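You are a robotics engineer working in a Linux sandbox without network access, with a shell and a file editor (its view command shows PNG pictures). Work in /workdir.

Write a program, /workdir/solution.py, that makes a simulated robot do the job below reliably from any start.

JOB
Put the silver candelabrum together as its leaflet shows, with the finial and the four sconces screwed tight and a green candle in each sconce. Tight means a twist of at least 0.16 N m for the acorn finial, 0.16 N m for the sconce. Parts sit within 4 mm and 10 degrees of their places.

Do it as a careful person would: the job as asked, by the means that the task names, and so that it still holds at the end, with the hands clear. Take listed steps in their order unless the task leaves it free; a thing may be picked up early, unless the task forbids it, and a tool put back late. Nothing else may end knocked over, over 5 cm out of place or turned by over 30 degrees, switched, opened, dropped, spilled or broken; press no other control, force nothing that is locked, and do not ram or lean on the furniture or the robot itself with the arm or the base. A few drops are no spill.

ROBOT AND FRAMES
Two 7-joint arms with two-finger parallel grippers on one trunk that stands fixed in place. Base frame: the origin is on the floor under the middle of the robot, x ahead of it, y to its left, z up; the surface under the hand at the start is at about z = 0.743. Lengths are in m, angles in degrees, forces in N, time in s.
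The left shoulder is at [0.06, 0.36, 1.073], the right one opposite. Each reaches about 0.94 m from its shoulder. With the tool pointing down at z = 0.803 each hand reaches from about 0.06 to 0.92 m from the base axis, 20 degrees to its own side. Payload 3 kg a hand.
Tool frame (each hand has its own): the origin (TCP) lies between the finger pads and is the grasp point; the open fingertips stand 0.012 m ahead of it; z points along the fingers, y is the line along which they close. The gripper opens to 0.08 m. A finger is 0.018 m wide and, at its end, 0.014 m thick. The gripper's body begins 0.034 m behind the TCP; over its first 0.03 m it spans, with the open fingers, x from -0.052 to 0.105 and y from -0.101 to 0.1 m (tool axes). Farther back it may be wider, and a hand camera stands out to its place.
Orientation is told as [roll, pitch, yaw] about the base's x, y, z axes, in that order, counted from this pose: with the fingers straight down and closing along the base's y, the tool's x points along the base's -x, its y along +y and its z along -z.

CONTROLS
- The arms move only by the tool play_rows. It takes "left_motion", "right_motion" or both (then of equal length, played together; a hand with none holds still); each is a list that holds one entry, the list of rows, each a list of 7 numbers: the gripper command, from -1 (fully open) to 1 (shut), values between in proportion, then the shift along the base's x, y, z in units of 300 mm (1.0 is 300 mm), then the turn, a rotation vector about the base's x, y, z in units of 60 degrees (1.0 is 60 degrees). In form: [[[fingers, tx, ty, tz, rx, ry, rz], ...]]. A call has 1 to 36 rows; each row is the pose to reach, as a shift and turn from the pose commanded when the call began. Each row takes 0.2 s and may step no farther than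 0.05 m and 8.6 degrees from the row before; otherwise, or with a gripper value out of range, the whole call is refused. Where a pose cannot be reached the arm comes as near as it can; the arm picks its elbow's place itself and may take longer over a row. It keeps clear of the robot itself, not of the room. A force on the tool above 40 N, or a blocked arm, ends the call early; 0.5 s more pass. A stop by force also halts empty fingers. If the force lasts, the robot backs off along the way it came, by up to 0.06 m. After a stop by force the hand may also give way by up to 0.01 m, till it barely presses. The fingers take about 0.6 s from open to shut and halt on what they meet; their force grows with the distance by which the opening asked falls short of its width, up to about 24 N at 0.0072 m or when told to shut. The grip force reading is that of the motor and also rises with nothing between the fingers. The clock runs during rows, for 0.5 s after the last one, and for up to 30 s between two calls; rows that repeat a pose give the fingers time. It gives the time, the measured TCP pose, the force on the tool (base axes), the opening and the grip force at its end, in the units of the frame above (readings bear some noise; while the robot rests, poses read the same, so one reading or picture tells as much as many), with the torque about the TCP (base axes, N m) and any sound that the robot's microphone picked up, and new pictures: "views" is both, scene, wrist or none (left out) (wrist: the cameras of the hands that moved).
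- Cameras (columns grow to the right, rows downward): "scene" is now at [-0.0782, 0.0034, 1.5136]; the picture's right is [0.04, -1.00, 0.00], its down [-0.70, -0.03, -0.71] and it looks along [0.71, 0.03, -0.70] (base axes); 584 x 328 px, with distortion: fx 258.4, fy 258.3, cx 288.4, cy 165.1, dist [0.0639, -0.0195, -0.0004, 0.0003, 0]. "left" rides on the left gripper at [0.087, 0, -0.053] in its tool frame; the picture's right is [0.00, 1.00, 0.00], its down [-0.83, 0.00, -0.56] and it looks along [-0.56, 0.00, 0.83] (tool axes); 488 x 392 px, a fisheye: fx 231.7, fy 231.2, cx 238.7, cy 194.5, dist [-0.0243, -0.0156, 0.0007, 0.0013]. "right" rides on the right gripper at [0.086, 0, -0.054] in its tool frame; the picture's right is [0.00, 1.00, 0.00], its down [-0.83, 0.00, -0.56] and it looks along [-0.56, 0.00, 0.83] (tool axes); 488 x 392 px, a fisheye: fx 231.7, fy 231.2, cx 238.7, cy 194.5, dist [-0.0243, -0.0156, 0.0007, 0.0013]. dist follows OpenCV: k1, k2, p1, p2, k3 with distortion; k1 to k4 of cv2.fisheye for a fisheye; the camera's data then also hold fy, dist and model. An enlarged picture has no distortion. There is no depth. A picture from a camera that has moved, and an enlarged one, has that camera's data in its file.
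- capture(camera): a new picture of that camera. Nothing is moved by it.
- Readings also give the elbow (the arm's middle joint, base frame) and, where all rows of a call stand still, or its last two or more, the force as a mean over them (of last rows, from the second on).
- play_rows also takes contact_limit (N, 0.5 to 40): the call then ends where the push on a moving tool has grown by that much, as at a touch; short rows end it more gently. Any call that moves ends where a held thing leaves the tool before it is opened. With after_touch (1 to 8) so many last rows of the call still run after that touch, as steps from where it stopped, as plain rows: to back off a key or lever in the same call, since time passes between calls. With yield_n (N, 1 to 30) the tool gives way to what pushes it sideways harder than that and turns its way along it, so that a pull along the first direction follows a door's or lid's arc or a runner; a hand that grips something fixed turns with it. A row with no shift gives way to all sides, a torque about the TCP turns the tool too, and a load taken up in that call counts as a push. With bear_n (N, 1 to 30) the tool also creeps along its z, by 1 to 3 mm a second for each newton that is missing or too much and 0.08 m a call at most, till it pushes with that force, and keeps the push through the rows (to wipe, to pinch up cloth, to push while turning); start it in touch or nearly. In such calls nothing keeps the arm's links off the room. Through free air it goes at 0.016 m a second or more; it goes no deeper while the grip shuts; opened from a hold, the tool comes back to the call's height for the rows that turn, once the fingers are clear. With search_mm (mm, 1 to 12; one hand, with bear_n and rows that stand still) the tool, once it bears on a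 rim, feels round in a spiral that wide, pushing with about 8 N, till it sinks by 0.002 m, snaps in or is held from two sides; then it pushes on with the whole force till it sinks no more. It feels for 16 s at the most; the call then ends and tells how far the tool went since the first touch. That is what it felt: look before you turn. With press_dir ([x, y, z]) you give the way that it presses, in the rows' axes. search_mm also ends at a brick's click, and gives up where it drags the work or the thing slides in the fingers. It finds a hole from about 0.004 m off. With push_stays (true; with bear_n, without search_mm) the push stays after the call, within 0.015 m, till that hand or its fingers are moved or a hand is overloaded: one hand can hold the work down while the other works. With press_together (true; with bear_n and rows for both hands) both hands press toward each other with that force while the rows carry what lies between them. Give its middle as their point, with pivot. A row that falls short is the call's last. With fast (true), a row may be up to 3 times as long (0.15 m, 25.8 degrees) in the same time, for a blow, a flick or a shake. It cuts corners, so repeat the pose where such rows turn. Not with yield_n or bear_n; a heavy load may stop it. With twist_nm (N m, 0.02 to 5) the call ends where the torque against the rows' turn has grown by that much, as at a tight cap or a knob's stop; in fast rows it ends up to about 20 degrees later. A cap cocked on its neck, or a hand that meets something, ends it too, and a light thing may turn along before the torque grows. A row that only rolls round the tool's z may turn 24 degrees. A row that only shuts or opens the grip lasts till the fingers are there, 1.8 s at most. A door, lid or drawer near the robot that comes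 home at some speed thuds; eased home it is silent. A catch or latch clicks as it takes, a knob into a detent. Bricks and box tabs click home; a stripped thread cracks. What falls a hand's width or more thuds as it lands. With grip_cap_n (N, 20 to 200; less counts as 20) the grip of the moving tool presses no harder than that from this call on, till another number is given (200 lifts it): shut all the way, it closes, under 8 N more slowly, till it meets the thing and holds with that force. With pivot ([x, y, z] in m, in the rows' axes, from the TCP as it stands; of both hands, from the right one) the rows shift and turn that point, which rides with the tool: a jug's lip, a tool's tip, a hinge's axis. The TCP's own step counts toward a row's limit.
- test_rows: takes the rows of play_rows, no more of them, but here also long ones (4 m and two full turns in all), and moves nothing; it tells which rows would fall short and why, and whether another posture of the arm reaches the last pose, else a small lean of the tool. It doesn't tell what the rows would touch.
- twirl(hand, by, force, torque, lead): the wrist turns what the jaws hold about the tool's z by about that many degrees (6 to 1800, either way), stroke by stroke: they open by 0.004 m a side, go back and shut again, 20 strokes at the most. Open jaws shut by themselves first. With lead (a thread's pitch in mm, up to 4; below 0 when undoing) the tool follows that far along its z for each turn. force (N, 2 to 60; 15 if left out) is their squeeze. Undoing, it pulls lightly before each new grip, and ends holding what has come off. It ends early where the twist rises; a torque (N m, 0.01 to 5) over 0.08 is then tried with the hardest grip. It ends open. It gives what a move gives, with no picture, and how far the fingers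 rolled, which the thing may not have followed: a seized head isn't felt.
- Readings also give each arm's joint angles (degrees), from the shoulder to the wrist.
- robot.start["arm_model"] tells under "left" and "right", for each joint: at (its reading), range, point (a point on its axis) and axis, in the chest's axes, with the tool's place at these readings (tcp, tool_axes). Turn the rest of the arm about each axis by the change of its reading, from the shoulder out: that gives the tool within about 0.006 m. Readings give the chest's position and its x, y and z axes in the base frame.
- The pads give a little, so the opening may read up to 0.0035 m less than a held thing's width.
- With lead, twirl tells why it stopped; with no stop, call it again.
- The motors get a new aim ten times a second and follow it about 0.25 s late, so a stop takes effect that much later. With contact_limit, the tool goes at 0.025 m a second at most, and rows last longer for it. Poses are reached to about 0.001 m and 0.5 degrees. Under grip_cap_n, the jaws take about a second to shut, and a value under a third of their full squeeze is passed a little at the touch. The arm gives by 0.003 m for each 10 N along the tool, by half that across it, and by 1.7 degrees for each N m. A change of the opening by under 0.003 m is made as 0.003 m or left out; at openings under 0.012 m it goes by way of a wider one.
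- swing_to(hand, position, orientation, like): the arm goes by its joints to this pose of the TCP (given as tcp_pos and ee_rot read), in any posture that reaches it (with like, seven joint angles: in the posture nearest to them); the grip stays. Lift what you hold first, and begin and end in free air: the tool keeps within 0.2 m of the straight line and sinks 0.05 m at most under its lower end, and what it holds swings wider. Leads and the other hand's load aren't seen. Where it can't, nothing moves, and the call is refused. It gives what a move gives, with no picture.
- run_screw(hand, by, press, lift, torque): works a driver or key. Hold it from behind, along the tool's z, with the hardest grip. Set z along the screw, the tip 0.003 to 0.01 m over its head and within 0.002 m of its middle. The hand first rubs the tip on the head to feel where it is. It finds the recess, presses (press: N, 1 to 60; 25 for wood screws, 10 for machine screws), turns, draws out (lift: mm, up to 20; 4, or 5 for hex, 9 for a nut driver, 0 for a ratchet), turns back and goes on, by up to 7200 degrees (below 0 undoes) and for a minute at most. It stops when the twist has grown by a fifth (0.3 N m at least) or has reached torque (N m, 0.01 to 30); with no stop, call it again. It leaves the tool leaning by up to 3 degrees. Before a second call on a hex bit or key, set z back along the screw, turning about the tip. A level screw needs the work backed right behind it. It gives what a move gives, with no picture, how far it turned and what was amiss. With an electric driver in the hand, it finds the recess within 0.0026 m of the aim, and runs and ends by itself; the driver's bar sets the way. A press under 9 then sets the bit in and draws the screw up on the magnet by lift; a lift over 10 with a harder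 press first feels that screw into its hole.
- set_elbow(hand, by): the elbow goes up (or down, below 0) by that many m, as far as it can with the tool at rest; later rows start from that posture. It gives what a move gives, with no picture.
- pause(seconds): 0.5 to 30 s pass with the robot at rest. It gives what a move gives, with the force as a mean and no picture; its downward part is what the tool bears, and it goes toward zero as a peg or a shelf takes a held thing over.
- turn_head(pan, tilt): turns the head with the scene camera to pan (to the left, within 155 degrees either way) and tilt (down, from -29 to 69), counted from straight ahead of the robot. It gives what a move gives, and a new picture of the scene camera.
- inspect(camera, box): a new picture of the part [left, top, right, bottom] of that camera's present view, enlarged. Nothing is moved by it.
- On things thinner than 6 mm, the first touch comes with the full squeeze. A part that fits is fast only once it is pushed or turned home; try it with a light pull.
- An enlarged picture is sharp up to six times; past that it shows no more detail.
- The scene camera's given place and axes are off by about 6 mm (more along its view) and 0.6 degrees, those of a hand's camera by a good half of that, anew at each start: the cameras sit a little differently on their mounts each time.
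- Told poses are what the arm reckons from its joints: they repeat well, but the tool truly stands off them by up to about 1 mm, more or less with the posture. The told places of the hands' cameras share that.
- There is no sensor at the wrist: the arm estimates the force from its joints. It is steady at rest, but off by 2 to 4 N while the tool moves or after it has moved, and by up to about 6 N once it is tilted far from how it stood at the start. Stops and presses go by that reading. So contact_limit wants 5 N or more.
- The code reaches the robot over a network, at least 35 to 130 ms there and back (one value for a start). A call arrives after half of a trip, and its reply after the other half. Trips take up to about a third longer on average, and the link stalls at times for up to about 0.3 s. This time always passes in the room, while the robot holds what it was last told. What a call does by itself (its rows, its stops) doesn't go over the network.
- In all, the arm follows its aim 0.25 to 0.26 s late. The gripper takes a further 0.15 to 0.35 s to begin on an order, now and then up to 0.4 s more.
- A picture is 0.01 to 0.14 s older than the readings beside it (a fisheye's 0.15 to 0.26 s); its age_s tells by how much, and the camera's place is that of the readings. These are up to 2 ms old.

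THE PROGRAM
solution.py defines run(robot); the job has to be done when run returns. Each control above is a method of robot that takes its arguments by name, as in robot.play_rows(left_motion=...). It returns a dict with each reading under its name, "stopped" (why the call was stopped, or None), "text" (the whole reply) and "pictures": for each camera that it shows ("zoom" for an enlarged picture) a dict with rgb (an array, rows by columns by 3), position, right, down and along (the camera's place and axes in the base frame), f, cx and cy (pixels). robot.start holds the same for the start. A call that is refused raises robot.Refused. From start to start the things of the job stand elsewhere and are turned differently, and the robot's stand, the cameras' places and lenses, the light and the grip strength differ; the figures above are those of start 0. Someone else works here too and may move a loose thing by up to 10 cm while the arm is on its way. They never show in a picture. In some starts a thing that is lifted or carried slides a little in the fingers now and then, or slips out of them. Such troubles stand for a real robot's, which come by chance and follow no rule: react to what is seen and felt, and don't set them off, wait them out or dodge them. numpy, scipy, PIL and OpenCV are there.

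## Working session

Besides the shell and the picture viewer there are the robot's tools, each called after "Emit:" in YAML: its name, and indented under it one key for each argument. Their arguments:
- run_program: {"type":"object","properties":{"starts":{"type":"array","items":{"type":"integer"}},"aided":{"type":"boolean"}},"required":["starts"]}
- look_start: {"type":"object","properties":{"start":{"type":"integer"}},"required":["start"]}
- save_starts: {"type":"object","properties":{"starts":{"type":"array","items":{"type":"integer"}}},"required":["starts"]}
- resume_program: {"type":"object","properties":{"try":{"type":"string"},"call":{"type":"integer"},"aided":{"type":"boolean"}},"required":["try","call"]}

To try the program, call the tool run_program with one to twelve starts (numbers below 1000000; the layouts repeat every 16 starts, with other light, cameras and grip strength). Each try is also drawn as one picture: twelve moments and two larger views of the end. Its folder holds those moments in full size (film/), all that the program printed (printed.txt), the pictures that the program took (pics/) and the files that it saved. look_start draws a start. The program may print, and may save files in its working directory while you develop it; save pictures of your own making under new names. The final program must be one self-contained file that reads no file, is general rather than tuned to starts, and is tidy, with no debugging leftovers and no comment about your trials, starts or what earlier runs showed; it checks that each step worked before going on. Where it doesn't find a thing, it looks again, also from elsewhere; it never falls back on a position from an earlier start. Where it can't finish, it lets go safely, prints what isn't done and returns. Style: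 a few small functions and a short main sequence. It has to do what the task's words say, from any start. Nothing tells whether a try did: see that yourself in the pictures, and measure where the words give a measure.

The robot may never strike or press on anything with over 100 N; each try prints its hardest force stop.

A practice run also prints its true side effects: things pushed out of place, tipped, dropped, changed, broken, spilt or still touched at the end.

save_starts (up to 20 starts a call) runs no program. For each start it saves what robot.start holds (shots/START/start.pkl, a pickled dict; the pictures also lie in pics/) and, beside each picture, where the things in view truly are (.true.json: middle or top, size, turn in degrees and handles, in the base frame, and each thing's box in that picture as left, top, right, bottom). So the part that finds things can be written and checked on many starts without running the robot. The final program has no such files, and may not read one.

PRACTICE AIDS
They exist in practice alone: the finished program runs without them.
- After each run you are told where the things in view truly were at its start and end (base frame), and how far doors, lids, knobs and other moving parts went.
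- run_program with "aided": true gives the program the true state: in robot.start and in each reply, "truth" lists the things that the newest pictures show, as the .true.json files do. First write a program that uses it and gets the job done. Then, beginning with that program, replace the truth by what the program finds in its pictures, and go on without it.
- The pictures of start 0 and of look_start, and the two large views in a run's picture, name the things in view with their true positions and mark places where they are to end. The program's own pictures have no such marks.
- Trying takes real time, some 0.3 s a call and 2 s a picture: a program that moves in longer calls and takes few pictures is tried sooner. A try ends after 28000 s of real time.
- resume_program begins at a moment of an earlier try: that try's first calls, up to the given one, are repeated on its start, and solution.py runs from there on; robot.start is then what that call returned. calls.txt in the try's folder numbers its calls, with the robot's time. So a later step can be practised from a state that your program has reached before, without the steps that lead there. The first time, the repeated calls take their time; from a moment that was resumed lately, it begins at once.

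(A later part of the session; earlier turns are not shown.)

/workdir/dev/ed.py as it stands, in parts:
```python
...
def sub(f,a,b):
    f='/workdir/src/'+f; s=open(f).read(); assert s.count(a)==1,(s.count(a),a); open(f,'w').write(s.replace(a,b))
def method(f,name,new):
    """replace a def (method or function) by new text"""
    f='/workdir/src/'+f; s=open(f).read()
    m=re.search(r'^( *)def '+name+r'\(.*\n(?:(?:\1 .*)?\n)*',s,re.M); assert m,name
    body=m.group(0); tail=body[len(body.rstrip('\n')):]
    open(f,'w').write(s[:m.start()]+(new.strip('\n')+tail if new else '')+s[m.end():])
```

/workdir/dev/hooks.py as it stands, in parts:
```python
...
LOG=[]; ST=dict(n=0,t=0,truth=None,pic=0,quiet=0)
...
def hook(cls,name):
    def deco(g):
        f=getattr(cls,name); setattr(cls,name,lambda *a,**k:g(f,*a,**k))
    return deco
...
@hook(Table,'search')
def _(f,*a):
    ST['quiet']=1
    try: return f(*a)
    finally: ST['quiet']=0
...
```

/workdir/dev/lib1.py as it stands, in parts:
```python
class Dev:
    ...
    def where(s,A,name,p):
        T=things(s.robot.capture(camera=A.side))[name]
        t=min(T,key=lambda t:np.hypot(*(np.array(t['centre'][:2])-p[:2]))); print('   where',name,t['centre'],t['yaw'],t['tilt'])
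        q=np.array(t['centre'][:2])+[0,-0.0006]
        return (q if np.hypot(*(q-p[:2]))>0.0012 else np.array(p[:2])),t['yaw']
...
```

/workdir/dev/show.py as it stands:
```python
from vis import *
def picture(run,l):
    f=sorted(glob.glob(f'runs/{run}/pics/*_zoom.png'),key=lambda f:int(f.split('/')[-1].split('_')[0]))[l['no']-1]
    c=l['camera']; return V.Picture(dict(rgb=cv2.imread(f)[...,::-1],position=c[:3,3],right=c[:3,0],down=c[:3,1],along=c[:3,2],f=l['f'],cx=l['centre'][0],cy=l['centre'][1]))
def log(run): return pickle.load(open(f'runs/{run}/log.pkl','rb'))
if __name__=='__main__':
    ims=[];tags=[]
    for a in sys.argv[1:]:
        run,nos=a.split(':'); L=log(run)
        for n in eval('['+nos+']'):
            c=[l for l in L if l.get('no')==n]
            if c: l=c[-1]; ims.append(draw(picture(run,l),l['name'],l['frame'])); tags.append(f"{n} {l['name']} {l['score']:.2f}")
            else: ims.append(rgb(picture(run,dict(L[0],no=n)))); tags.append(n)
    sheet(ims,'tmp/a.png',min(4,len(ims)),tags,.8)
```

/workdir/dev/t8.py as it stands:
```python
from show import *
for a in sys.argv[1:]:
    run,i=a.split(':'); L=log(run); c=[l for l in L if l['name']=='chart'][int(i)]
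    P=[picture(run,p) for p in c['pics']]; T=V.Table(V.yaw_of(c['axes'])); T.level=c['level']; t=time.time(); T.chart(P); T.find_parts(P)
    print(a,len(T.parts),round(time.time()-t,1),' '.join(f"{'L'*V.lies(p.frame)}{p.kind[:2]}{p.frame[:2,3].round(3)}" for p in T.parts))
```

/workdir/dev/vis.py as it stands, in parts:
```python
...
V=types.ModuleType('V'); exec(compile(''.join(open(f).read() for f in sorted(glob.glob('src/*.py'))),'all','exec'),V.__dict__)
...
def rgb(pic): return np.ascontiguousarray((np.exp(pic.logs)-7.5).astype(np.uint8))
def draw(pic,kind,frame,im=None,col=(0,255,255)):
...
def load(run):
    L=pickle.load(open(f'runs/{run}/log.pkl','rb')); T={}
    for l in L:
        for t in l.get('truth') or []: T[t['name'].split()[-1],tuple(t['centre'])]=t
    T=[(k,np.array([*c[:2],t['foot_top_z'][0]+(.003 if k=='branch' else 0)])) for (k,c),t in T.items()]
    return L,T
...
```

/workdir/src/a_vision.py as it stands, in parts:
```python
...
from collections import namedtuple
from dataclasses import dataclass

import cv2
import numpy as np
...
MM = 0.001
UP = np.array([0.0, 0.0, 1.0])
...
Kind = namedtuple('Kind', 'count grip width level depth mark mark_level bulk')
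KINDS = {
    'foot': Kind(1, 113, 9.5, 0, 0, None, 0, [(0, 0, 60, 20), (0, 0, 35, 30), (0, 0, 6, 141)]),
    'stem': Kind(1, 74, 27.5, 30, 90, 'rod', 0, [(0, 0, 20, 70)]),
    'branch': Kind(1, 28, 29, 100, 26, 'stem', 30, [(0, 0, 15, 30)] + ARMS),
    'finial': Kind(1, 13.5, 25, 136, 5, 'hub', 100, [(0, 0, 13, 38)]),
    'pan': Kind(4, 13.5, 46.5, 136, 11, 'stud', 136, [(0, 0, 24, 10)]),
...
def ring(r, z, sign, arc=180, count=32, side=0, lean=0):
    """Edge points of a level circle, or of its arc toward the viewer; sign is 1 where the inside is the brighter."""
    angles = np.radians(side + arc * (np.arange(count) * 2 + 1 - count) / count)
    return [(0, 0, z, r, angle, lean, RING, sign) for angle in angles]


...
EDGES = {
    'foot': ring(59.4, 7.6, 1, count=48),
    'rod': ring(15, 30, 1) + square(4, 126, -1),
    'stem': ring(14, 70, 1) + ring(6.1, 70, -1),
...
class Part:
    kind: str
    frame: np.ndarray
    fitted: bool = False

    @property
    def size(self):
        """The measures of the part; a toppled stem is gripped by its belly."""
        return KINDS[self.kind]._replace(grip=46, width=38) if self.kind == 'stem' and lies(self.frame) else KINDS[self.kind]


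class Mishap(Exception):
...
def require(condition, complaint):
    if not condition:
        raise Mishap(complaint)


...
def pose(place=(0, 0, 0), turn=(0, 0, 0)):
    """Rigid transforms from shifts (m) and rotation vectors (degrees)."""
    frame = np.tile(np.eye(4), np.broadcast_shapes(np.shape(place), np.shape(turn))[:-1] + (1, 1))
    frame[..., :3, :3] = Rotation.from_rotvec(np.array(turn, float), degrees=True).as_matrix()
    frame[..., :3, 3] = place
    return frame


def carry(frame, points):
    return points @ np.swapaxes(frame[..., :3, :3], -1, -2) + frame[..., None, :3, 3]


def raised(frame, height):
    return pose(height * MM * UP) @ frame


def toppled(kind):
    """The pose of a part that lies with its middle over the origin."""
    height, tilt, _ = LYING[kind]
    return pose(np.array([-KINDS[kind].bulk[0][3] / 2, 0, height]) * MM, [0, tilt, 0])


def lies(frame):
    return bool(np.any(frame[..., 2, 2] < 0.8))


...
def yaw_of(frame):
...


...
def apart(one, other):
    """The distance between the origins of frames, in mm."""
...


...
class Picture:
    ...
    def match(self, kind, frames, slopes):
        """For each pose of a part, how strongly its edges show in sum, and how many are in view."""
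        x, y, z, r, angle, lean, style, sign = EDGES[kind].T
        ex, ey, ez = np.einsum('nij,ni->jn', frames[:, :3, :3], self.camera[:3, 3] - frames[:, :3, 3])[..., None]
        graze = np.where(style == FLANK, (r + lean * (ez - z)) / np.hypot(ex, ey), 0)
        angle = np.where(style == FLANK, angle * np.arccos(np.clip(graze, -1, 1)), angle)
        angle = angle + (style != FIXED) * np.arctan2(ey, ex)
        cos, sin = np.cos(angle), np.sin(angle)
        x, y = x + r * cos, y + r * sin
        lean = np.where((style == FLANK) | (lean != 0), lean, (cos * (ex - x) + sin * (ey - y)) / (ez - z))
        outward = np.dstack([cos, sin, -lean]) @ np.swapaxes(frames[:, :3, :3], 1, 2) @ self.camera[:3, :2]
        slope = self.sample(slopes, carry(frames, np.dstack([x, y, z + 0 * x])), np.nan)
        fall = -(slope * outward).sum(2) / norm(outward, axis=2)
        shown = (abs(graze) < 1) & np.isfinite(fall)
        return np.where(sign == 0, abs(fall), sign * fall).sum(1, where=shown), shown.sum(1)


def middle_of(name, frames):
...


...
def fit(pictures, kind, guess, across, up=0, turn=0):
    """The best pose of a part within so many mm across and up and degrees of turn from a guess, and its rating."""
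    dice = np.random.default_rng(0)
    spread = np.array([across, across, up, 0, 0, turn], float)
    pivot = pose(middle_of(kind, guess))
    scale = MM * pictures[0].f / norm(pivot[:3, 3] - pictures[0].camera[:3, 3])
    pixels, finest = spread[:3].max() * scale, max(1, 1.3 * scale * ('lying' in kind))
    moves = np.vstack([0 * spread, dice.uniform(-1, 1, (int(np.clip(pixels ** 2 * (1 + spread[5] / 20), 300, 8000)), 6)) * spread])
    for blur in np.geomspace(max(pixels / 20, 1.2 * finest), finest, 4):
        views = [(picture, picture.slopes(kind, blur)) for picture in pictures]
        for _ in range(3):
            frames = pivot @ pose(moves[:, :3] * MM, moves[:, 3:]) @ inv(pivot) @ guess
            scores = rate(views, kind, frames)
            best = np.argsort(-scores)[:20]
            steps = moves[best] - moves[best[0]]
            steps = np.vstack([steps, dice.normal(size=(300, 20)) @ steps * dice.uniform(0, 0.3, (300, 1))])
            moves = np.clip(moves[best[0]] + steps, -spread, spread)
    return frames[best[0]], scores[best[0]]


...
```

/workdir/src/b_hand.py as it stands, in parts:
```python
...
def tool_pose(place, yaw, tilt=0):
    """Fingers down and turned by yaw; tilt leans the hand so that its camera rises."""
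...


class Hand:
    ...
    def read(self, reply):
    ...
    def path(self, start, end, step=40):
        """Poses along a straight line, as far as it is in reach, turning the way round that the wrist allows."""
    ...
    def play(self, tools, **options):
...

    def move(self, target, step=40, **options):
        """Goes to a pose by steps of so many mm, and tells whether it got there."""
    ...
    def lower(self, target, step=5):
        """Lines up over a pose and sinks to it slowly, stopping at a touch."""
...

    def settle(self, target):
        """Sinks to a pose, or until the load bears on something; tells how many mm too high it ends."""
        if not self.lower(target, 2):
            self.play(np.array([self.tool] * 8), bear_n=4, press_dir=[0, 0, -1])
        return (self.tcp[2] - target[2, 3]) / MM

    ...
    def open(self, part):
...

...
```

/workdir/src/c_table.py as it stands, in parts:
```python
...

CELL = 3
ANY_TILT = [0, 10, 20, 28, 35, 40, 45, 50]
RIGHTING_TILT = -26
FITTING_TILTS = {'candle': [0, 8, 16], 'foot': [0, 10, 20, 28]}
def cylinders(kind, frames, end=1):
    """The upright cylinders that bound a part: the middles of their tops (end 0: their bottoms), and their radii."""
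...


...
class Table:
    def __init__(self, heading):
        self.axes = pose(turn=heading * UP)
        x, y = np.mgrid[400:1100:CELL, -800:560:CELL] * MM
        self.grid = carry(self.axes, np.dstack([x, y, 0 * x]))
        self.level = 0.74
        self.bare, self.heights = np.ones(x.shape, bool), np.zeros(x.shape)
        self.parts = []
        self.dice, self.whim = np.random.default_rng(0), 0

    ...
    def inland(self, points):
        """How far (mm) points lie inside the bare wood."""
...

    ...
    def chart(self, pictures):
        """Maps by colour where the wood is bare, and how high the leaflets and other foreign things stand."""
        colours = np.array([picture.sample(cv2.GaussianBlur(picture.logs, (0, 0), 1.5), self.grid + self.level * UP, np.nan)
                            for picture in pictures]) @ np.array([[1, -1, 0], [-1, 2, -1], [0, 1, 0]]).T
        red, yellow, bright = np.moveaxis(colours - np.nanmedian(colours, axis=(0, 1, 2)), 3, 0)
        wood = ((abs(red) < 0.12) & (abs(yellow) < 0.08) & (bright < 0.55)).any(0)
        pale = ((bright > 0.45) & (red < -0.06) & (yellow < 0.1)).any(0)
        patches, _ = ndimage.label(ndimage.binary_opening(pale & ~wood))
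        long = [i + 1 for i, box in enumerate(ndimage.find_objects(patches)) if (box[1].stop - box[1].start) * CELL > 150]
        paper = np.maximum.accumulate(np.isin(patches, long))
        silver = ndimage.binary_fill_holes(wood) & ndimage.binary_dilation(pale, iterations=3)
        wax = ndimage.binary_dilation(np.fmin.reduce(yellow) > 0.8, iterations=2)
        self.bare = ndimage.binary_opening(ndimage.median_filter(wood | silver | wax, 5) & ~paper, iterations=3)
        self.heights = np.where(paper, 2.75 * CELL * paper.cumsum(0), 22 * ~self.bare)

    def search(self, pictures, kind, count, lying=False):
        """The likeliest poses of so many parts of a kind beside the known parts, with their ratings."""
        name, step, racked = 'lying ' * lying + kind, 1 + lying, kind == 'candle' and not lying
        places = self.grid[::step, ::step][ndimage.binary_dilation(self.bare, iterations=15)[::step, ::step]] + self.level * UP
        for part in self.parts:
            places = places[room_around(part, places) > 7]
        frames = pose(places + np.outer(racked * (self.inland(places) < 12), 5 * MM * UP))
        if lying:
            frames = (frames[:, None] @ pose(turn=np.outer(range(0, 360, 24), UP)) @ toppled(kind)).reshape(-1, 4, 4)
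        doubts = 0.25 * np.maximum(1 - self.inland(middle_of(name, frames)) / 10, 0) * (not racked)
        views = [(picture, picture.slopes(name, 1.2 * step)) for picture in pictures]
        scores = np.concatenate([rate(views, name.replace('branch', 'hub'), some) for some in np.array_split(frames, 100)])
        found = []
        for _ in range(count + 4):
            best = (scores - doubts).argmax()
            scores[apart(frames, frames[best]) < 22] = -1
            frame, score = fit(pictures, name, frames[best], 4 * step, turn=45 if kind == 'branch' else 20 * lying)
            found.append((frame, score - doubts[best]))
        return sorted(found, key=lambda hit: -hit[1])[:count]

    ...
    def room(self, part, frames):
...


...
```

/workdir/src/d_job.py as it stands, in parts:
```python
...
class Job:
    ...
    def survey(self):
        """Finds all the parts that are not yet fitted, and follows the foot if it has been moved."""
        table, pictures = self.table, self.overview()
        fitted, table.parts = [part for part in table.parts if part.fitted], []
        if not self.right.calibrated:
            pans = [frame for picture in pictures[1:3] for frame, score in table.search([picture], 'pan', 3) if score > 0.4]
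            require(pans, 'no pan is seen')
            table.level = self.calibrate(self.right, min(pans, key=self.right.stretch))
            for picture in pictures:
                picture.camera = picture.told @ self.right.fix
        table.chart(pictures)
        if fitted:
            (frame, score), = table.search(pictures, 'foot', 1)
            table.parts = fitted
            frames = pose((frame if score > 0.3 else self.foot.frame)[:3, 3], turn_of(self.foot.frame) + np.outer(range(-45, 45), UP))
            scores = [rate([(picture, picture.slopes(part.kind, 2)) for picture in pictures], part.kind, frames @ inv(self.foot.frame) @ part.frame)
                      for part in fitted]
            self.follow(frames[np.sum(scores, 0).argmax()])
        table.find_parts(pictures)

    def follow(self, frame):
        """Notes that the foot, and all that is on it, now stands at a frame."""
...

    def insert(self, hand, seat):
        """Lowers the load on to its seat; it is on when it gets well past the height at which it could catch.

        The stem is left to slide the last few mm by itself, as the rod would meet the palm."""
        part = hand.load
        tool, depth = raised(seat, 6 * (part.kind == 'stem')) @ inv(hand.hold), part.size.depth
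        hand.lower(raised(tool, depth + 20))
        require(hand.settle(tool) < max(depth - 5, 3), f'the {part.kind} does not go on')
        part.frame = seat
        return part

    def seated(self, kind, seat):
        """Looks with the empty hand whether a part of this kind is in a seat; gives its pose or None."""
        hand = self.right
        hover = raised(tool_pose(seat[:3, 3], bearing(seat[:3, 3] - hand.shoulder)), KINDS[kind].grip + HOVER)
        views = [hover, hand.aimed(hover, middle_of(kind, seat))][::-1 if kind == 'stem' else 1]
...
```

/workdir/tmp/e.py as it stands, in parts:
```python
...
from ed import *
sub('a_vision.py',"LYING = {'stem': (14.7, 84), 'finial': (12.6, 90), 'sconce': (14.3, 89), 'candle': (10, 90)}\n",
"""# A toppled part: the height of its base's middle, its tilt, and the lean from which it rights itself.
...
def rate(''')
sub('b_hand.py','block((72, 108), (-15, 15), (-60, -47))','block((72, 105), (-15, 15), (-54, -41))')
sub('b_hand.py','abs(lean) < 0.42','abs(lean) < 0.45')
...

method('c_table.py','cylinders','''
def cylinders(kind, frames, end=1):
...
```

```bash
cd /workdir && python3 - <<'E'
import sys; sys.path.insert(0,'dev')
from ed import *
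A,B,C,D='a_vision.py','b_hand.py','c_table.py','d_job.py'
sub(A,"ring(59.4, 7.6, 1, count=48),","ring(59.5, 7.8, 1, count=40) + ring(46, 16, 1),")
sub(A,"ring(15, 30, 1) + square","ring(46, 16, 1, count=16) + ring(15, 30, 1, count=16) + square")
sub(A,"'stem': Kind(1, 74, 27.5, 30, 90,","'stem': Kind(1, 44, 38, 30, 96,")
sub(A,'''
    @property
    def size(self):
        """The measures of the part; a toppled stem is gripped by its belly."""
        return KINDS[self.kind]._replace(grip=46, width=38) if self.kind == 'stem' and lies(self.frame) else KINDS[self.kind]
''','''
    @property
    def size(self):
        return KINDS[self.kind]
''')
method(A,'sample','''    def pixels(self, points):
        seen = carry(inv(self.camera), points)
        return self.centre + self.f * seen[..., :2] / np.maximum(seen[..., 2:], MM)

    def sample(self, image, points):
        """The values of an image of this view at rows of points in the room."""
        return cv2.remap(image, self.pixels(points).astype(np.float32), None, cv2.INTER_LINEAR, borderValue=[np.nan] * 4)

    def blot(self, part):
        """Blots a known part out, so that it is not taken for another."""
        for bottom, top, radius in zip(cylinders(part.kind, part.frame, 0)[0], *cylinders(part.kind, part.frame)):
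            width = 2 * radius * MM * self.f / norm(top - self.camera[:3, 3])
            cv2.line(self.logs, *self.pixels(np.array([bottom, top])).astype(int).tolist(), [np.nan] * 3, int(width) + 1)
''')
sub(A,"np.dstack([x, y, z + 0 * x])), np.nan)","np.dstack([x, y, z + 0 * x])))")
sub(C,"self.grid + self.level * UP, np.nan)","self.grid + self.level * UP)")
sub(C,"-800:560","-920:560")
sub(C,"frames = pose(places + np.outer(racked * (self.inland(places) < 12), 5 * MM * UP))","frames = pose(places)")
sub(C,'''            frame, score = fit(pictures, name, frames[best], 4 * step, turn=45 if kind == 'branch' else 20 * lying)
''','''            frame = frames[best]
            if racked:
                frame = fit(pictures, name, frame, 6, 8)[0]
                frame[2, 3] = self.level + RACK * MM * (frame[2, 3] > self.level + MM)
            frame, score = fit(pictures, name, frame, 4 * step, turn=45 if kind == 'branch' else 20 * lying)
''')
sub(C,"CELL = 3\n","CELL = 3\nRACK = 5\n")
sub(C,"def search(self, pictures, kind, count, lying=False):","def search(self, pictures, kind, count, lying=False, near=None):")
sub(C,"        frames = pose(places)\n","        frames = pose(places if near is None else places[norm(places - near[:3, 3], axis=1) < 0.14])\n")
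sub(D,"table.search(pictures, 'foot', 1)","table.search(pictures, 'foot', 1, near=self.foot.frame)")
sub(D,'''.argmax()])
        table.find_parts''','''.argmax()])
            for part, picture in product(fitted, pictures):
                picture.blot(part)
        table.find_parts''')
sub(A,"from dataclasses import dataclass\n","from dataclasses import dataclass\nfrom itertools import product\n")
method(D,'insert','''    def insert(self, hand, seat):
        """Lowers the load on to its seat; it is on when it gets well past the height at which it could catch."""
        part = hand.load
        tool = seat @ inv(hand.hold)
        goal, slack = raised(tool, 42 * (part.kind == 'stem')), max(part.size.depth - 5, 3)
        hand.lower(raised(tool, part.size.depth + 20))
        if hand.settle(goal) > min(slack, 20):
            hand.play(np.array([hand.tool] * 4), bear_n=6, search_mm=4, press_dir=[0, 0, -1])
            require(hand.settle(raised(hand.tool, (goal - hand.tool)[2, 3] / MM)) < min(slack, 20), f'the {part.kind} does not go on')
        if part.kind == 'stem':
            # The hand leans over for the rest of the way, so that the rod passes its palm.
            hand.settle(tool @ pose(turn=[0, 35, 0]))
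        part.frame = seat
        return part
''')
E
cat >> dev/hooks.py <<'E'
@hook(Hand,'play')
def _(f,s,tools,**k):
    b=s.tool
    try: return f(s,tools,**k)
    finally: LOG.append(dict(name='play',n=ST['n'],side=s.side,before=b,target=tools[-1],got=s.tool,k=k,stop=s.stopped))
E
python3 - <<'E'
import sys; sys.path[:0]=['dev']
from show import *
print((V.tool_pose([0,0,0],20,35)-V.tool_pose([0,0,0],20,0)@pose(turn=[0,35,0])).round(3))
E
cat > dev/t9.py <<'E'
from show import *
# foot true / false scores
for a in sys.argv[1:]:
    run,i=a.split(':'); L=log(run); c=[l for l in L if l['name']=='chart'][int(i)]
    P=[picture(run,p) for p in c['pics']]; T=V.Table(V.yaw_of(c['axes'])); T.level=c['level']; T.chart(P); print(a,end=' ')
    for f,s in T.search(P,'foot',2): print(f[:2,3].round(3),round(s,2),end=' | ')
    print()
E
python3 dev/t9.py 025_start6:{0,1,2} 025_start5:{0,6} 025_start{0,2,3,4}:0 021_start1:{0,2} 020_start{7,8,9}:0; cat > tmp/q.py <<'E'
import sys; sys.path[:0]=['dev']
from show import *
D=pickle.load(open('tmp/foot.pkl','rb'))
for run,l,f in D['rod']:
    g,s=V.fit([picture(run,l)],'rod',l['guess'],15,0,45); print(run,round(l['score'],2),round(s,2),((g-l['frame'])[:3,3]*1e3).round(1),(V.yaw_of(g)-V.yaw_of(l['frame'])).round(1))
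print([(round(float(l['score']),2),round(float(V.fit([picture(run,l)],'foot',l['guess'],12)[1]),2)) for run,l,f in D['near']])
E
python3 tmp/q.py
```

```text
[[0. 0. 0. 0.]
 [0. 0. 0. 0.]
 [0. 0. 0. 0.]
 [0. 0. 0. 0.]]
025_start6:0 [ 0.541 -0.496] 0.67 | [ 0.815 -0.477] 0.21 | 
025_start6:1 [ 0.027 -0.892] 0.41 | [ 0.814 -0.476] 0.24 | 
025_start6:2 [ 0.026 -0.892] 0.51 | [ 0.813 -0.497] 0.26 | 
025_start5:0 [0.78  0.105] 0.67 | [0.862 0.312] 0.23 | 
025_start5:6 [ 0.656 -0.432] 0.4 | [ 0.809 -0.63 ] 0.25 | 
025_start0:0 [0.712 0.132] 0.74 | [0.854 0.312] 0.22 | 
025_start2:0 [0.759 0.094] 0.65 | [0.889 0.269] 0.25 | 
025_start3:0 [0.763 0.022] 0.68 | [0.925 0.211] 0.31 | 
025_start4:0 [ 0.727 -0.002] 0.7 | [0.865 0.28 ] 0.19 | 
021_start1:0 [0.701 0.117] 0.72 | [ 0.928 -0.665] 0.22 | 
021_start1:2 [ 0.651 -0.445] 0.36 | [ 0.995 -0.461] 0.19 | 
020_start7:0 [0.774 0.026] 0.65 | [0.909 0.236] 0.28 | 
020_start8:0 [0.795 0.032] 0.63 | [0.908 0.246] 0.3 | 
020_start9:0 [0.713 0.017] 0.67 | [0.894 0.19 ] 0.18 | 
025_start5 0.71 0.73 [0.1 0.1 0. ] -0.8
025_start6 0.4 0.51 [0.1 0.  0. ] -0.6
021_start1 0.8 0.76 [0.1 0.1 0. ] -0.6
[(0.49, 0.45), (0.45, 0.38), (0.58, 0.5), (0.5, 0.42), (0.59, 0.52), (0.58, 0.44), (0.74, 0.66), (0.61, 0.55), (0.65, 0.57), (0.65, 0.54), (0.51, 0.41), (0.73, 0.64), (0.55, 0.51), (0.73, 0.62), (0.62, 0.5), (0.53, 0.46), (0.49, 0.38), (0.57, 0.51), (0.52, 0.44), (0.72, 0.65), (0.64, 0.55)]
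```

```bash
cd /workdir && python3 - <<'E'
import sys; sys.path.insert(0,'dev')
from ed import *
A,B,C,D='a_vision.py','b_hand.py','c_table.py','d_job.py'
sub(A,"1.3 * scale * ('lying' in kind))","1.3 * scale * ('lying' in kind or kind == 'foot'))")
method(D,'insert','''    def insert(self, hand, seat):
        """Lowers the load on to its seat; it is on when it gets well past the height at which it could catch."""
        part, tool = hand.load, seat @ inv(hand.hold)
        goal, slack = raised(tool, 42 * (part.kind == 'stem')), np.clip(part.size.depth - 5, 3, 20)
        hand.lower(raised(tool, part.size.depth + 20))
        hand.settle(goal)
        if hand.above(goal) > slack:
            hand.bear(6, search_mm=4)
        require(hand.above(goal) < slack, f'the {part.kind} does not go on')
        if part.kind == 'stem':
            # The hand leans over for the rest of the way, so that the rod passes its palm.
            hand.settle(tool @ pose(turn=[0, 35, 0]))
        part.frame = seat
        return part
''')
method(B,'lower','''    def above(self, target):
        """How many mm higher than a pose the tool is."""
        return (self.tcp[2] - target[2, 3]) / MM

    def lower(self, target, step=5):
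        """Lines up over a pose and sinks to it slowly, stopping at a touch."""
        self.move(raised(target, self.above(target)))
        return self.move(target, step, contact_limit=9)

    def bear(self, force, **options):
        self.play(np.array([self.tool] * 8), bear_n=force, press_dir=[0, 0, -1], **options)
''')
method(B,'settle','''    def settle(self, target):
        """Sinks to a pose, or until the load bears on something."""
        if not self.lower(target, 2):
            self.bear(4)
''')
E
python3 tmp/q.py; python3 dev/t8.py 025_start6:1 025_start5:9 021_start1:2; ./build.sh dev/hooks.py
```

```text
025_start5 0.71 0.73 [0.1 0.1 0. ] -0.8
025_start6 0.4 0.51 [0.1 0.  0. ] -0.6
021_start1 0.8 0.76 [0.1 0.1 0. ] -0.6
[(0.49, 0.54), (0.45, 0.45), (0.58, 0.55), (0.5, 0.48), (0.59, 0.57), (0.58, 0.49), (0.74, 0.72), (0.61, 0.59), (0.65, 0.61), (0.65, 0.59), (0.51, 0.5), (0.73, 0.72), (0.55, 0.51), (0.73, 0.69), (0.62, 0.6), (0.53, 0.57), (0.49, 0.46), (0.57, 0.58), (0.52, 0.49), (0.72, 0.72), (0.64, 0.61)]
025_start6:1 16 44.1 fo[ 0.027 -0.892] pa[ 0.385 -0.523] pa[ 0.434 -0.577] pa[ 0.484 -0.627] pa[ 0.593 -0.638] sc[ 0.365 -0.602] sc[ 0.453 -0.689] sc[ 0.331 -0.474] sc[ 0.514 -0.785] br[ 0.75  -0.431] ca[ 0.407 -0.758] ca[ 0.295 -0.616] ca[ 0.37 -0.71] ca[ 0.333 -0.663] Lst[ 0.765 -0.651] fi[ 0.65  -0.264]
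025_start5:9 8 90.1 fo[ 0.656 -0.433] ca[ 0.638 -0.688] ca[ 0.684 -0.081] Lsc[ 0.733 -0.535] Lsc[ 0.692 -0.593] st[ 0.847 -0.544] ca[ 0.636 -0.681] Lca[ 0.662 -0.77 ]
021_start1:2 6 57.1 sc[ 0.866 -0.087] ca[ 0.785 -0.103] ca[ 0.773 -0.167] ca[ 0.714 -0.173] ca[ 0.655 -0.179] st[ 0.901 -0.077]
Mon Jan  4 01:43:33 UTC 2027
```

```bash
cd /workdir && cat > tmp/q2.py <<'E'
import sys; sys.path[:0]=['dev']
from show import *
ims=[];tags=[]
for a,true in [('025_start6:1',(.004,-.991)),('025_start6:2',(.004,-.991)),('025_start6:3',(.004,-.991)),('016_start0:1',(.67,.11)),('025_start0:7',(.599,.155))]:
    run,i=a.split(':'); L=log(run); c=[l for l in L if l['name']=='chart'][int(i)]
    P=[picture(run,p) for p in c['pics']]; T=V.Table(V.yaw_of(c['axes'])); T.level=c['level']; T.chart(P)
    f,s=V.fit(P,'lying stem',pose([*true,T.level])@V.toppled('stem'),30,0,180); print(a,f[:3,3].round(3),round(s,2),T.inland(V.middle_of('lying stem',f)[None]))
    p=min(P,key=lambda p:V.apart(p.camera,f)); u,v=p.pixels(V.middle_of('lying stem',f)[None])[0].astype(int)
    im=cv2.resize(cv2.getRectSubPix(rgb(p),(100,100),(float(u),float(v))),None,fx=4,fy=4,interpolation=cv2.INTER_CUBIC); p.f*=4; p.centre=(p.centre-[u,v]+50)*4-.5
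    ims.append(draw(p,'lying stem',f,im)); tags.append(f'{s:.2f}')
cv2.imwrite('tmp/a.png',np.hstack(ims)[...,::-1])
E
python3 tmp/q2.py
```

```text
025_start6:1 [-0.003 -0.953  0.746] 0.32 [84.]
025_start6:2 [-0.029 -1.004  0.746] 0.38 [87.]
025_start6:3 [ 0.041 -1.015  0.746] 0.36 [87.]
016_start0:1 [0.688 0.045 0.758] 0.34 [153.]
025_start0:7 [0.623 0.194 0.758] 0.04 [99.]
```

View /workdir/tmp/a.png

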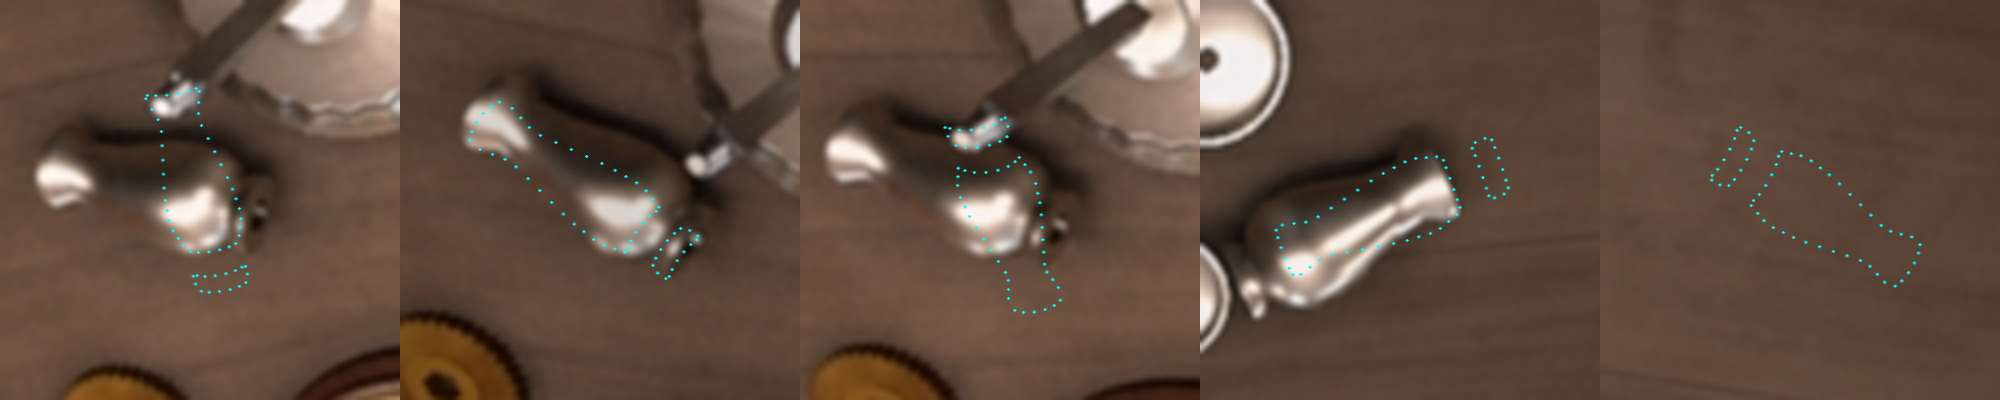

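Emit:
run_program:
  starts: [0,2,3,6]
  aided: true

```text
start 0: the program crashed; ended at 577 s after 287 calls; force stops 0; side effects: none; picture: runs/026_start0/film.png
truly, at the start (base frame, m): candelabrum foot middle [0.712, 0.133, 0.813], turned -82.0 degrees; baluster stem middle [0.649, 0.259, 0.778], turned -79.0 degrees; four-armed branch middle [0.778, 0.331, 0.765], turned -103.0 degrees; drip pan middle [0.63, 0.018, 0.748], turned -75.0 degrees; green candle middle [0.597, -0.184, 0.798], turned -86.0 degrees; drip pan middle [0.705, 0.007, 0.748], turned -101.0 degrees; green candle middle [0.657, -0.18, 0.798], turned -86.0 degrees; drip pan middle [0.776, 0.0, 0.748], turned -82.0 degrees; green candle middle [0.717, -0.176, 0.798], turned -86.0 degrees; drip pan middle [0.868, 0.027, 0.748], turned -94.0 degrees; green candle middle [0.777, -0.172, 0.798], turned -86.0 degrees; acorn finial middle [0.627, 0.372, 0.762], turned -104.0 degrees; sconce middle [0.565, 0.003, 0.762], turned -106.0 degrees; sconce middle [0.725, -0.109, 0.762], turned -74.0 degrees; sconce middle [0.776, -0.072, 0.762], turned -53.0 degrees; sconce middle [0.866, -0.075, 0.762], turned -72.0 degrees
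truly, at the end (base frame, m): candelabrum foot middle [0.669, -0.43, 0.813], turned -125.0 degrees; baluster stem middle [0.668, -0.43, 0.808], turned -120.0 degrees; four-armed branch middle [0.669, -0.43, 0.865], turned -125.0 degrees; drip pan middle [0.685, -0.514, 0.884], turned -115.0 degrees; green candle middle [0.597, -0.184, 0.798], turned -86.0 degrees; drip pan middle [0.751, -0.414, 0.884], turned -78.0 degrees; green candle middle [0.657, -0.18, 0.798], turned -86.0 degrees; drip pan middle [0.776, 0.0, 0.748], turned -82.0 degrees; green candle middle [0.717, -0.176, 0.798], turned -86.0 degrees; drip pan middle [0.868, 0.027, 0.748], turned -94.0 degrees; green candle middle [0.777, -0.172, 0.798], turned -86.0 degrees; acorn finial middle [0.669, -0.43, 0.892], turned 165.0 degrees; sconce middle [0.565, 0.003, 0.762], turned -106.0 degrees; sconce middle [0.725, -0.109, 0.762], turned -74.0 degrees; sconce middle [0.776, -0.072, 0.762], turned -53.0 degrees; sconce middle [0.866, -0.075, 0.762], turned -72.0 degrees
Setback: the pan is not in its seat
Traceback (most recent call last):
  File "solution.py", line 994, in run
    try: _run(Spy(robot))
         ~~~~^^^^^^^^^^^^
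  File "solution.py", line 910, in run
    while steps and job.fit_part(*steps[0]):
                    ~~~~~~~~~~~~^^^^^^^^^^^
  File "solution.py", line 897, in fit_part
    return self.attempt(self.mount, kind, stud) and (kind not in THREAD_TURNS or self.attempt(self.tighten))
           ~~~~~~~~~~~~^^^^^^^^^^^^^^^^^^^^^^^^
  File "solution.py", line 889, in attempt
    self.survey()
    ~~~~~~~~~~~^^
  File "solution.py", line 939, in <lambda>
    f=getattr(cls,name); setattr(cls,name,lambda *a,**k:g(f,*a,**k))
                                                        ~^^^^^^^^^^
  File "solution.py", line 971, in _
    f(s); z=[t['foot_top_z'][0] for t in s.robot.start.get('truth',[]) if 'foot' in t['name']]
    ~^^^
  File "solution.py", line 674, in survey
    (frame, score), = table.search(pictures, 'foot', 1, near=self.foot.frame)
                      ~~~~~~~~~~~~^^^^^^^^^^^^^^^^^^^^^^^^^^^^^^^^^^^^^^^^^^^
  File "solution.py", line 939, in <lambda>
    f=getattr(cls,name); setattr(cls,name,lambda *a,**k:g(f,*a,**k))
                                                        ~^^^^^^^^^^
TypeError: _() got an unexpected keyword argument 'near'

start 2: the program crashed; ended at 1421 s after 702 calls; force stops 0; side effects: none; picture: runs/026_start2/film.png
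truly, at the start (base frame, m): candelabrum foot middle [0.759, 0.094, 0.806], turned -75.0 degrees; baluster stem middle [0.636, 0.208, 0.771], turned -94.0 degrees; four-armed branch middle [0.812, 0.285, 0.758], turned -102.0 degrees; drip pan middle [0.654, -0.039, 0.741], turned -88.0 degrees; green candle middle [0.625, -0.182, 0.791], turned -94.0 degrees; drip pan middle [0.611, 0.092, 0.741], turned -123.0 degrees; green candle middle [0.685, -0.186, 0.791], turned -94.0 degrees; drip pan middle [0.729, -0.043, 0.741], turned -91.0 degrees; green candle middle [0.745, -0.19, 0.791], turned -94.0 degrees; drip pan middle [0.831, -0.029, 0.741], turned -120.0 degrees; green candle middle [0.804, -0.194, 0.791], turned -94.0 degrees; acorn finial middle [0.589, 0.296, 0.755], turned -114.0 degrees; sconce middle [0.605, -0.099, 0.755], turned -108.0 degrees; sconce middle [0.651, 0.021, 0.755], turned -111.0 degrees; sconce middle [0.733, -0.112, 0.755], turned -108.0 degrees; sconce middle [0.923, -0.138, 0.755], turned -120.0 degrees
truly, at the end (base frame, m): candelabrum foot middle [0.645, -0.448, 0.806], turned -108.0 degrees; baluster stem middle [0.644, -0.448, 0.801], turned -169.0 degrees; four-armed branch middle [0.645, -0.448, 0.858], turned 162.0 degrees; drip pan middle [0.57, -0.487, 0.877], turned 168.0 degrees; green candle middle [0.592, 0.014, 0.786], turned -70.0 degrees; drip pan middle [0.72, -0.409, 0.877], turned -109.0 degrees; green candle middle [0.63, 0.12, 0.786], turned -60.0 degrees; drip pan middle [0.684, -0.524, 0.877], turned -57.0 degrees; green candle middle [0.684, -0.523, 0.94], turned -70.0 degrees; drip pan middle [0.606, -0.374, 0.877], turned -150.0 degrees; green candle middle [0.72, -0.409, 0.94], turned -115.0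 degrees; acorn finial middle [0.645, -0.448, 0.885], turned 125.0 degrees; sconce middle [0.684, -0.523, 0.893], turned -96.0 degrees; sconce middle [0.72, -0.409, 0.893], turned -164.0 degrees; sconce middle [0.57, -0.487, 0.893], turned -59.0 degrees
Setback: the candle has slipped
Traceback (most recent call last):
  File "solution.py", line 994, in run
    try: _run(Spy(robot))
         ~~~~^^^^^^^^^^^^
  File "solution.py", line 910, in run
    while steps and job.fit_part(*steps[0]):
                    ~~~~~~~~~~~~^^^^^^^^^^^
  File "solution.py", line 897, in fit_part
    return self.attempt(self.mount, kind, stud) and (kind not in THREAD_TURNS or self.attempt(self.tighten))
           ~~~~~~~~~~~~^^^^^^^^^^^^^^^^^^^^^^^^
  File "solution.py", line 889, in attempt
    self.survey()
    ~~~~~~~~~~~^^
  File "solution.py", line 939, in <lambda>
    f=getattr(cls,name); setattr(cls,name,lambda *a,**k:g(f,*a,**k))
                                                        ~^^^^^^^^^^
  File "solution.py", line 971, in _
    f(s); z=[t['foot_top_z'][0] for t in s.robot.start.get('truth',[]) if 'foot' in t['name']]
    ~^^^
  File "solution.py", line 674, in survey
    (frame, score), = table.search(pictures, 'foot', 1, near=self.foot.frame)
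                      ~~~~~~~~~~~~^^^^^^^^^^^^^^^^^^^^^^^^^^^^^^^^^^^^^^^^^^^
  File "solution.py", line 939, in <lambda>
    f=getattr(cls,name); setattr(cls,name,lambda *a,**k:g(f,*a,**k))
                                                        ~^^^^^^^^^^
TypeError: _() got an unexpected keyword argument 'near'

start 3: the program ran to its end; ended at 1411 s after 730 calls; force stops 0; side effects: none; picture: runs/026_start3/film.png
truly, at the start (base frame, m): candelabrum foot middle [0.764, 0.022, 0.815], turned -86.0 degrees; baluster stem middle [0.661, 0.17, 0.779], turned -93.0 degrees; four-armed branch middle [0.846, 0.205, 0.766], turned -85.0 degrees; drip pan middle [0.633, -0.084, 0.749], turned -96.0 degrees; green candle middle [0.638, -0.239, 0.799], turned -97.0 degrees; drip pan middle [0.705, -0.1, 0.749], turned -94.0 degrees; green candle middle [0.698, -0.247, 0.799], turned -97.0 degrees; drip pan middle [0.784, -0.097, 0.749], turned -122.0 degrees; green candle middle [0.757, -0.255, 0.799], turned -97.0 degrees; drip pan middle [0.877, -0.082, 0.749], turned -106.0 degrees; green candle middle [0.817, -0.263, 0.799], turned -97.0 degrees; acorn finial middle [0.678, 0.274, 0.763], turned -108.0 degrees; sconce middle [0.558, -0.115, 0.763], turned -73.0 degrees; sconce middle [0.66, -0.158, 0.763], turned -68.0 degrees; sconce middle [0.772, -0.178, 0.763], turned -89.0 degrees; sconce middle [0.875, -0.182, 0.763], turned -94.0 degrees
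truly, at the end (base frame, m): candelabrum foot middle [0.594, -0.516, 0.815], turned -117.0 degrees; baluster stem middle [0.595, -0.517, 0.809], turned -164.0 degrees; four-armed branch middle [0.594, -0.516, 0.866], turned 151.0 degrees; drip pan middle [0.618, -0.597, 0.885], turned -100.0 degrees; green candle middle [0.572, -0.435, 0.948], turned -120.0 degrees; drip pan middle [0.514, -0.539, 0.885], turned 165.0 degrees; green candle middle [0.512, -0.539, 0.948], turned -127.0 degrees; drip pan middle [0.676, -0.493, 0.885], turned -83.0 degrees; green candle middle [0.618, -0.598, 0.948], turned -127.0 degrees; drip pan middle [0.572, -0.435, 0.885], turned -109.0 degrees; green candle middle [0.676, -0.493, 0.948], turned -68.0 degrees; acorn finial middle [0.594, -0.516, 0.893], turned 168.0 degrees; sconce middle [0.676, -0.493, 0.901], turned -115.0 degrees; sconce middle [0.617, -0.598, 0.901], turned -32.0 degrees; sconce middle [0.512, -0.539, 0.901], turned -35.0 degrees; sconce middle [0.571, -0.435, 0.901], turned -125.0 degrees
The candelabrum is complete.

start 6: the program crashed; ended at 287 s after 137 calls; force stops 0; side effects: none; picture: runs/026_start6/film.png
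truly, at the start (base frame, m): candelabrum foot middle [0.541, -0.497, 0.801], turned -123.0 degrees; baluster stem middle [0.633, -0.36, 0.765], turned -143.0 degrees; four-armed branch middle [0.751, -0.432, 0.752], turned -125.0 degrees; drip pan middle [0.385, -0.525, 0.735], turned -111.0 degrees; green candle middle [0.295, -0.618, 0.785], turned -141.0 degrees; drip pan middle [0.434, -0.578, 0.735], turned -137.0 degrees; green candle middle [0.332, -0.665, 0.785], turned -141.0 degrees; drip pan middle [0.485, -0.628, 0.735], turned -129.0 degrees; green candle middle [0.37, -0.712, 0.785], turned -141.0 degrees; drip pan middle [0.594, -0.64, 0.735], turned -122.0 degrees; green candle middle [0.407, -0.758, 0.785], turned -141.0 degrees; acorn finial middle [0.65, -0.265, 0.749], turned -129.0 degrees; sconce middle [0.331, -0.475, 0.749], turned -120.0 degrees; sconce middle [0.365, -0.603, 0.749], turned -130.0 degrees; sconce middle [0.454, -0.69, 0.749], turned -140.0 degrees; sconce middle [0.515, -0.787, 0.749], turned -127.0 degrees
truly, at the end (base frame, m): candelabrum foot middle [0.034, -0.91, 0.801], turned 176.0 degrees; baluster stem middle [0.034, -0.909, 0.795], turned 108.0 degrees; four-armed branch middle [0.034, -0.91, 0.852], turned 176.0 degrees; drip pan middle [0.385, -0.525, 0.735], turned -111.0 degrees; green candle middle [0.295, -0.618, 0.785], turned -141.0 degrees; drip pan middle [0.434, -0.578, 0.735], turned -137.0 degrees; green candle middle [0.332, -0.665, 0.785], turned -141.0 degrees; drip pan middle [0.485, -0.628, 0.735], turned -129.0 degrees; green candle middle [0.37, -0.712, 0.785], turned -141.0 degrees; drip pan middle [0.594, -0.64, 0.735], turned -122.0 degrees; green candle middle [0.407, -0.758,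 0.785], turned -141.0 degrees; acorn finial middle [0.65, -0.265, 0.749], turned -142.0 degrees; sconce middle [0.331, -0.475, 0.749], turned -120.0 degrees; sconce middle [0.365, -0.603, 0.749], turned -130.0 degrees; sconce middle [0.454, -0.69, 0.749], turned -140.0 degrees; sconce middle [0.515, -0.787, 0.749], turned -127.0 degrees
Setback: the finial has slipped
Traceback (most recent call last):
  File "solution.py", line 994, in run
    try: _run(Spy(robot))
         ~~~~^^^^^^^^^^^^
  File "solution.py", line 910, in run
    while steps and job.fit_part(*steps[0]):
                    ~~~~~~~~~~~~^^^^^^^^^^^
  File "solution.py", line 897, in fit_part
    return self.attempt(self.mount, kind, stud) and (kind not in THREAD_TURNS or self.attempt(self.tighten))
           ~~~~~~~~~~~~^^^^^^^^^^^^^^^^^^^^^^^^
  File "solution.py", line 889, in attempt
    self.survey()
    ~~~~~~~~~~~^^
  File "solution.py", line 939, in <lambda>
    f=getattr(cls,name); setattr(cls,name,lambda *a,**k:g(f,*a,**k))
                                                        ~^^^^^^^^^^
  File "solution.py", line 971, in _
    f(s); z=[t['foot_top_z'][0] for t in s.robot.start.get('truth',[]) if 'foot' in t['name']]
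    ~^^^
  File "solution.py", line 674, in survey
    (frame, score), = table.search(pictures, 'foot', 1, near=self.foot.frame)
                      ~~~~~~~~~~~~^^^^^^^^^^^^^^^^^^^^^^^^^^^^^^^^^^^^^^^^^^^
  File "solution.py", line 939, in <lambda>
    f=getattr(cls,name); setattr(cls,name,lambda *a,**k:g(f,*a,**k))
                                                        ~^^^^^^^^^^
TypeError: _() got an unexpected keyword argument 'near'
```

```bash
cd /workdir && python3 - <<'E'
s=open('/workdir/dev/hooks.py').read()
s=s.replace('''def _(f,*a):
    ST['quiet']=1
    try: return f(*a)''','''def _(f,*a,**k):
    ST['quiet']=1
    try: return f(*a,**k)''')
open('/workdir/dev/hooks.py','w').write(s)
E
cat > dev/sum.py <<'E'
import sys,re,collections
for run in sys.argv[1:]:
    run=run.replace('runs/',''); print('==',run); S=collections.defaultdict(list); T=[]; P=[]
    for l in open(f'runs/{run}/trace.txt'):
        m=re.match(r'\[.*?\] +#(\d+) ([a-z ]+) ([-\d.]+) d',l)
        if m: S[m[2]].append((float(m[3]),int(m[1])))
        elif 'TIGHT' in l: w=l.split(); T.append(w[4]+':'+','.join(x.split('/')[0] for x in w[-3:]))
        elif 'PICK' in l: w=l.split(); P.append(w[3][0].upper()+w[4][:2]+(w[-1][1:] if w[-1]!='t0' else ''))
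        elif re.search('MISHAP|HEARD|SEARCH',l): print(l.strip()[:200])
    print(' ',' '.join(P)); print('  tight',' '.join(T))
    print('  low',' '.join(f"{k}:"+','.join(f'{s}#{n}' for s,n in sorted(v) if s<.55) for k,v in S.items() if min(v)[0]<.55))
E
python3 dev/sum.py runs/026*; grep -h 'TIGHT fin' runs/026*/trace.txt | cut -c1-400; cat > tmp/q.py <<'E'
import sys; sys.path[:0]=['dev']
from show import *
for run in ['026_start3','026_start2']:
    L=[l for l in log(run) if l['name']=='play' and l['side']=='right']
    E=np.array([(l['got']-l['target'])[:3,3]*1e3 for l in L]); Dm=np.array([V.apart(l['before'],l['target']) for l in L])
    ok=np.array([not l['stop'] for l in L])&(abs(E).max(1)<4)
    des=np.array(['contact_limit' in l['k'] for l in L])&ok
    i=np.where(des)[0]
    print(run,'descents',E[i].std(0).round(2),abs(E[i]).max(0).round(1),'lineup',E[i-1].std(0).round(2),'before',E[i-2][ok[i-2]].std(0).round(2))
    j=i[ok[i-2]&ok[i-1]]
    A=np.column_stack([E[j-1,:2].ravel(),E[j-2,:2].ravel()]); y=E[j,:2].ravel(); c=np.linalg.lstsq(A,y,rcond=None)[0]; print(c.round(2),y.std().round(2),(y-A@c).std().round(2),np.polyfit(A[:,1],A[:,0],1).round(2))
E
python3 tmp/q.py
```

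```text
== 026_start0
[272 560s]   SEARCH ['the right tool went since the first touch: [0.0037, -0.0106, -0.001]']
[278 567s] MISHAP the pan is not in its seat
  Rfo10 Lst Rst Lbr Rbr Lfi Rfi Rpa Rpa
  tight -33:0.16,0.35,0.30
  low foot:0.47#14 pan:0.06#32,0.07#31
== 026_start2
[602 1233s]   SEARCH ['the right tool went since the first touch: [-0.0014, 0.0005, -0.0053]', 'stopped in row 8 (right hand): it sank and bears again, or is held from two sides; the commanded pose is
[691 1404s] MISHAP the candle has slipped
  Rfo20 Lst Rst Lbr Rbr Lfi Rfi Rpa Rpa Rpa Rpa20 Rpa Rsc Rsc Rsc Rca Rca10 Rca Rsc50 Rsc Rca Rca Rca
  tight -36:0.12,0.19,0.21 -33:0.15,0.42,0.65 -27:0.12,0.24,0.49 -30:0.07,0.26,0.31 -28:0.14,0.29,0.40
  low foot:0.5#14,0.54#13
== 026_start3
  Rfo10 Lst Rst Lbr10 Rbr Lfi Rfi Rpa Rpa Rpa Rpa35 Rpa Rsc Rsc Rsc Rsc20 Rsc Rca Rca8 Rca8 Rca
  tight -52:0.00,0.27,0.32 -35:0.12,0.33,0.31 -29:-0.03,0.30,0.54 -35:0.12,0.26,0.36 -125:0.06,0.11,0.20
  low foot:0.49#14 branch:0.46#19 sconce:0.23#45
== 026_start6
[125 270s]   HEARD thud
[125 270s] MISHAP the finial has slipped
  Rfo Rst Rbr Rfi
  tight 
  low foot:0.54#14 stem:0.51#17,0.52#19
[229 465s] TIGHT finial -33 [-0.2  0.3 84.5] 0.05/24.6 0.06/25.4 -0.02/24.5 0.00/25.4 0.03/24.5 -0.02/25.6 0.02/24.3 0.14/25.4 -0.05/24.3 0.14/24.3 0.07/24.3 0.17/24.3 0.16/24.3 0.35/24.3 0.30/24.6
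[233 492s] TIGHT finial -36 [-0.7 -1.3 85.3] -0.01/24.3 -0.03/25.5 -0.02/24.3 -0.02/25.5 -0.03/24.3 -0.03/25.5 0.04/24.3 -0.03/25.5 -0.04/24.3 0.00/24.3 0.03/24.3 0.06/24.3 0.12/24.3 0.19/24.3 0.21/24.3
[241 487s] TIGHT finial -52 [-1.   0.3 85.4] -0.02/25.6 0.02/24.5 -0.03/25.6 -0.03/24.4 0.10/25.5 0.03/24.4 -0.05/25.5 -0.13/24.4 -0.01/25.3 -0.06/25.3 0.04/25.3 0.08/25.3 0.13/25.3 0.16/25.5 0.10/25.3 0.00/24.6 0.27/24.5 0.32/24.5
026_start3 descents [0.39 0.34 0.46] [1.1 0.8 3.1] lineup [0.37 0.37 0.28] before [0.4  0.35 0.33]
[-0.43 -0.35] 0.37 0.31 [-0.17  0.05]
026_start2 descents [0.39 0.4  0.38] [1.1 1.  1.3] lineup [0.37 0.33 0.28] before [0.37 0.38 0.36]
[-0.52 -0.4 ] 0.39 0.33 [-0.23  0.03]
```

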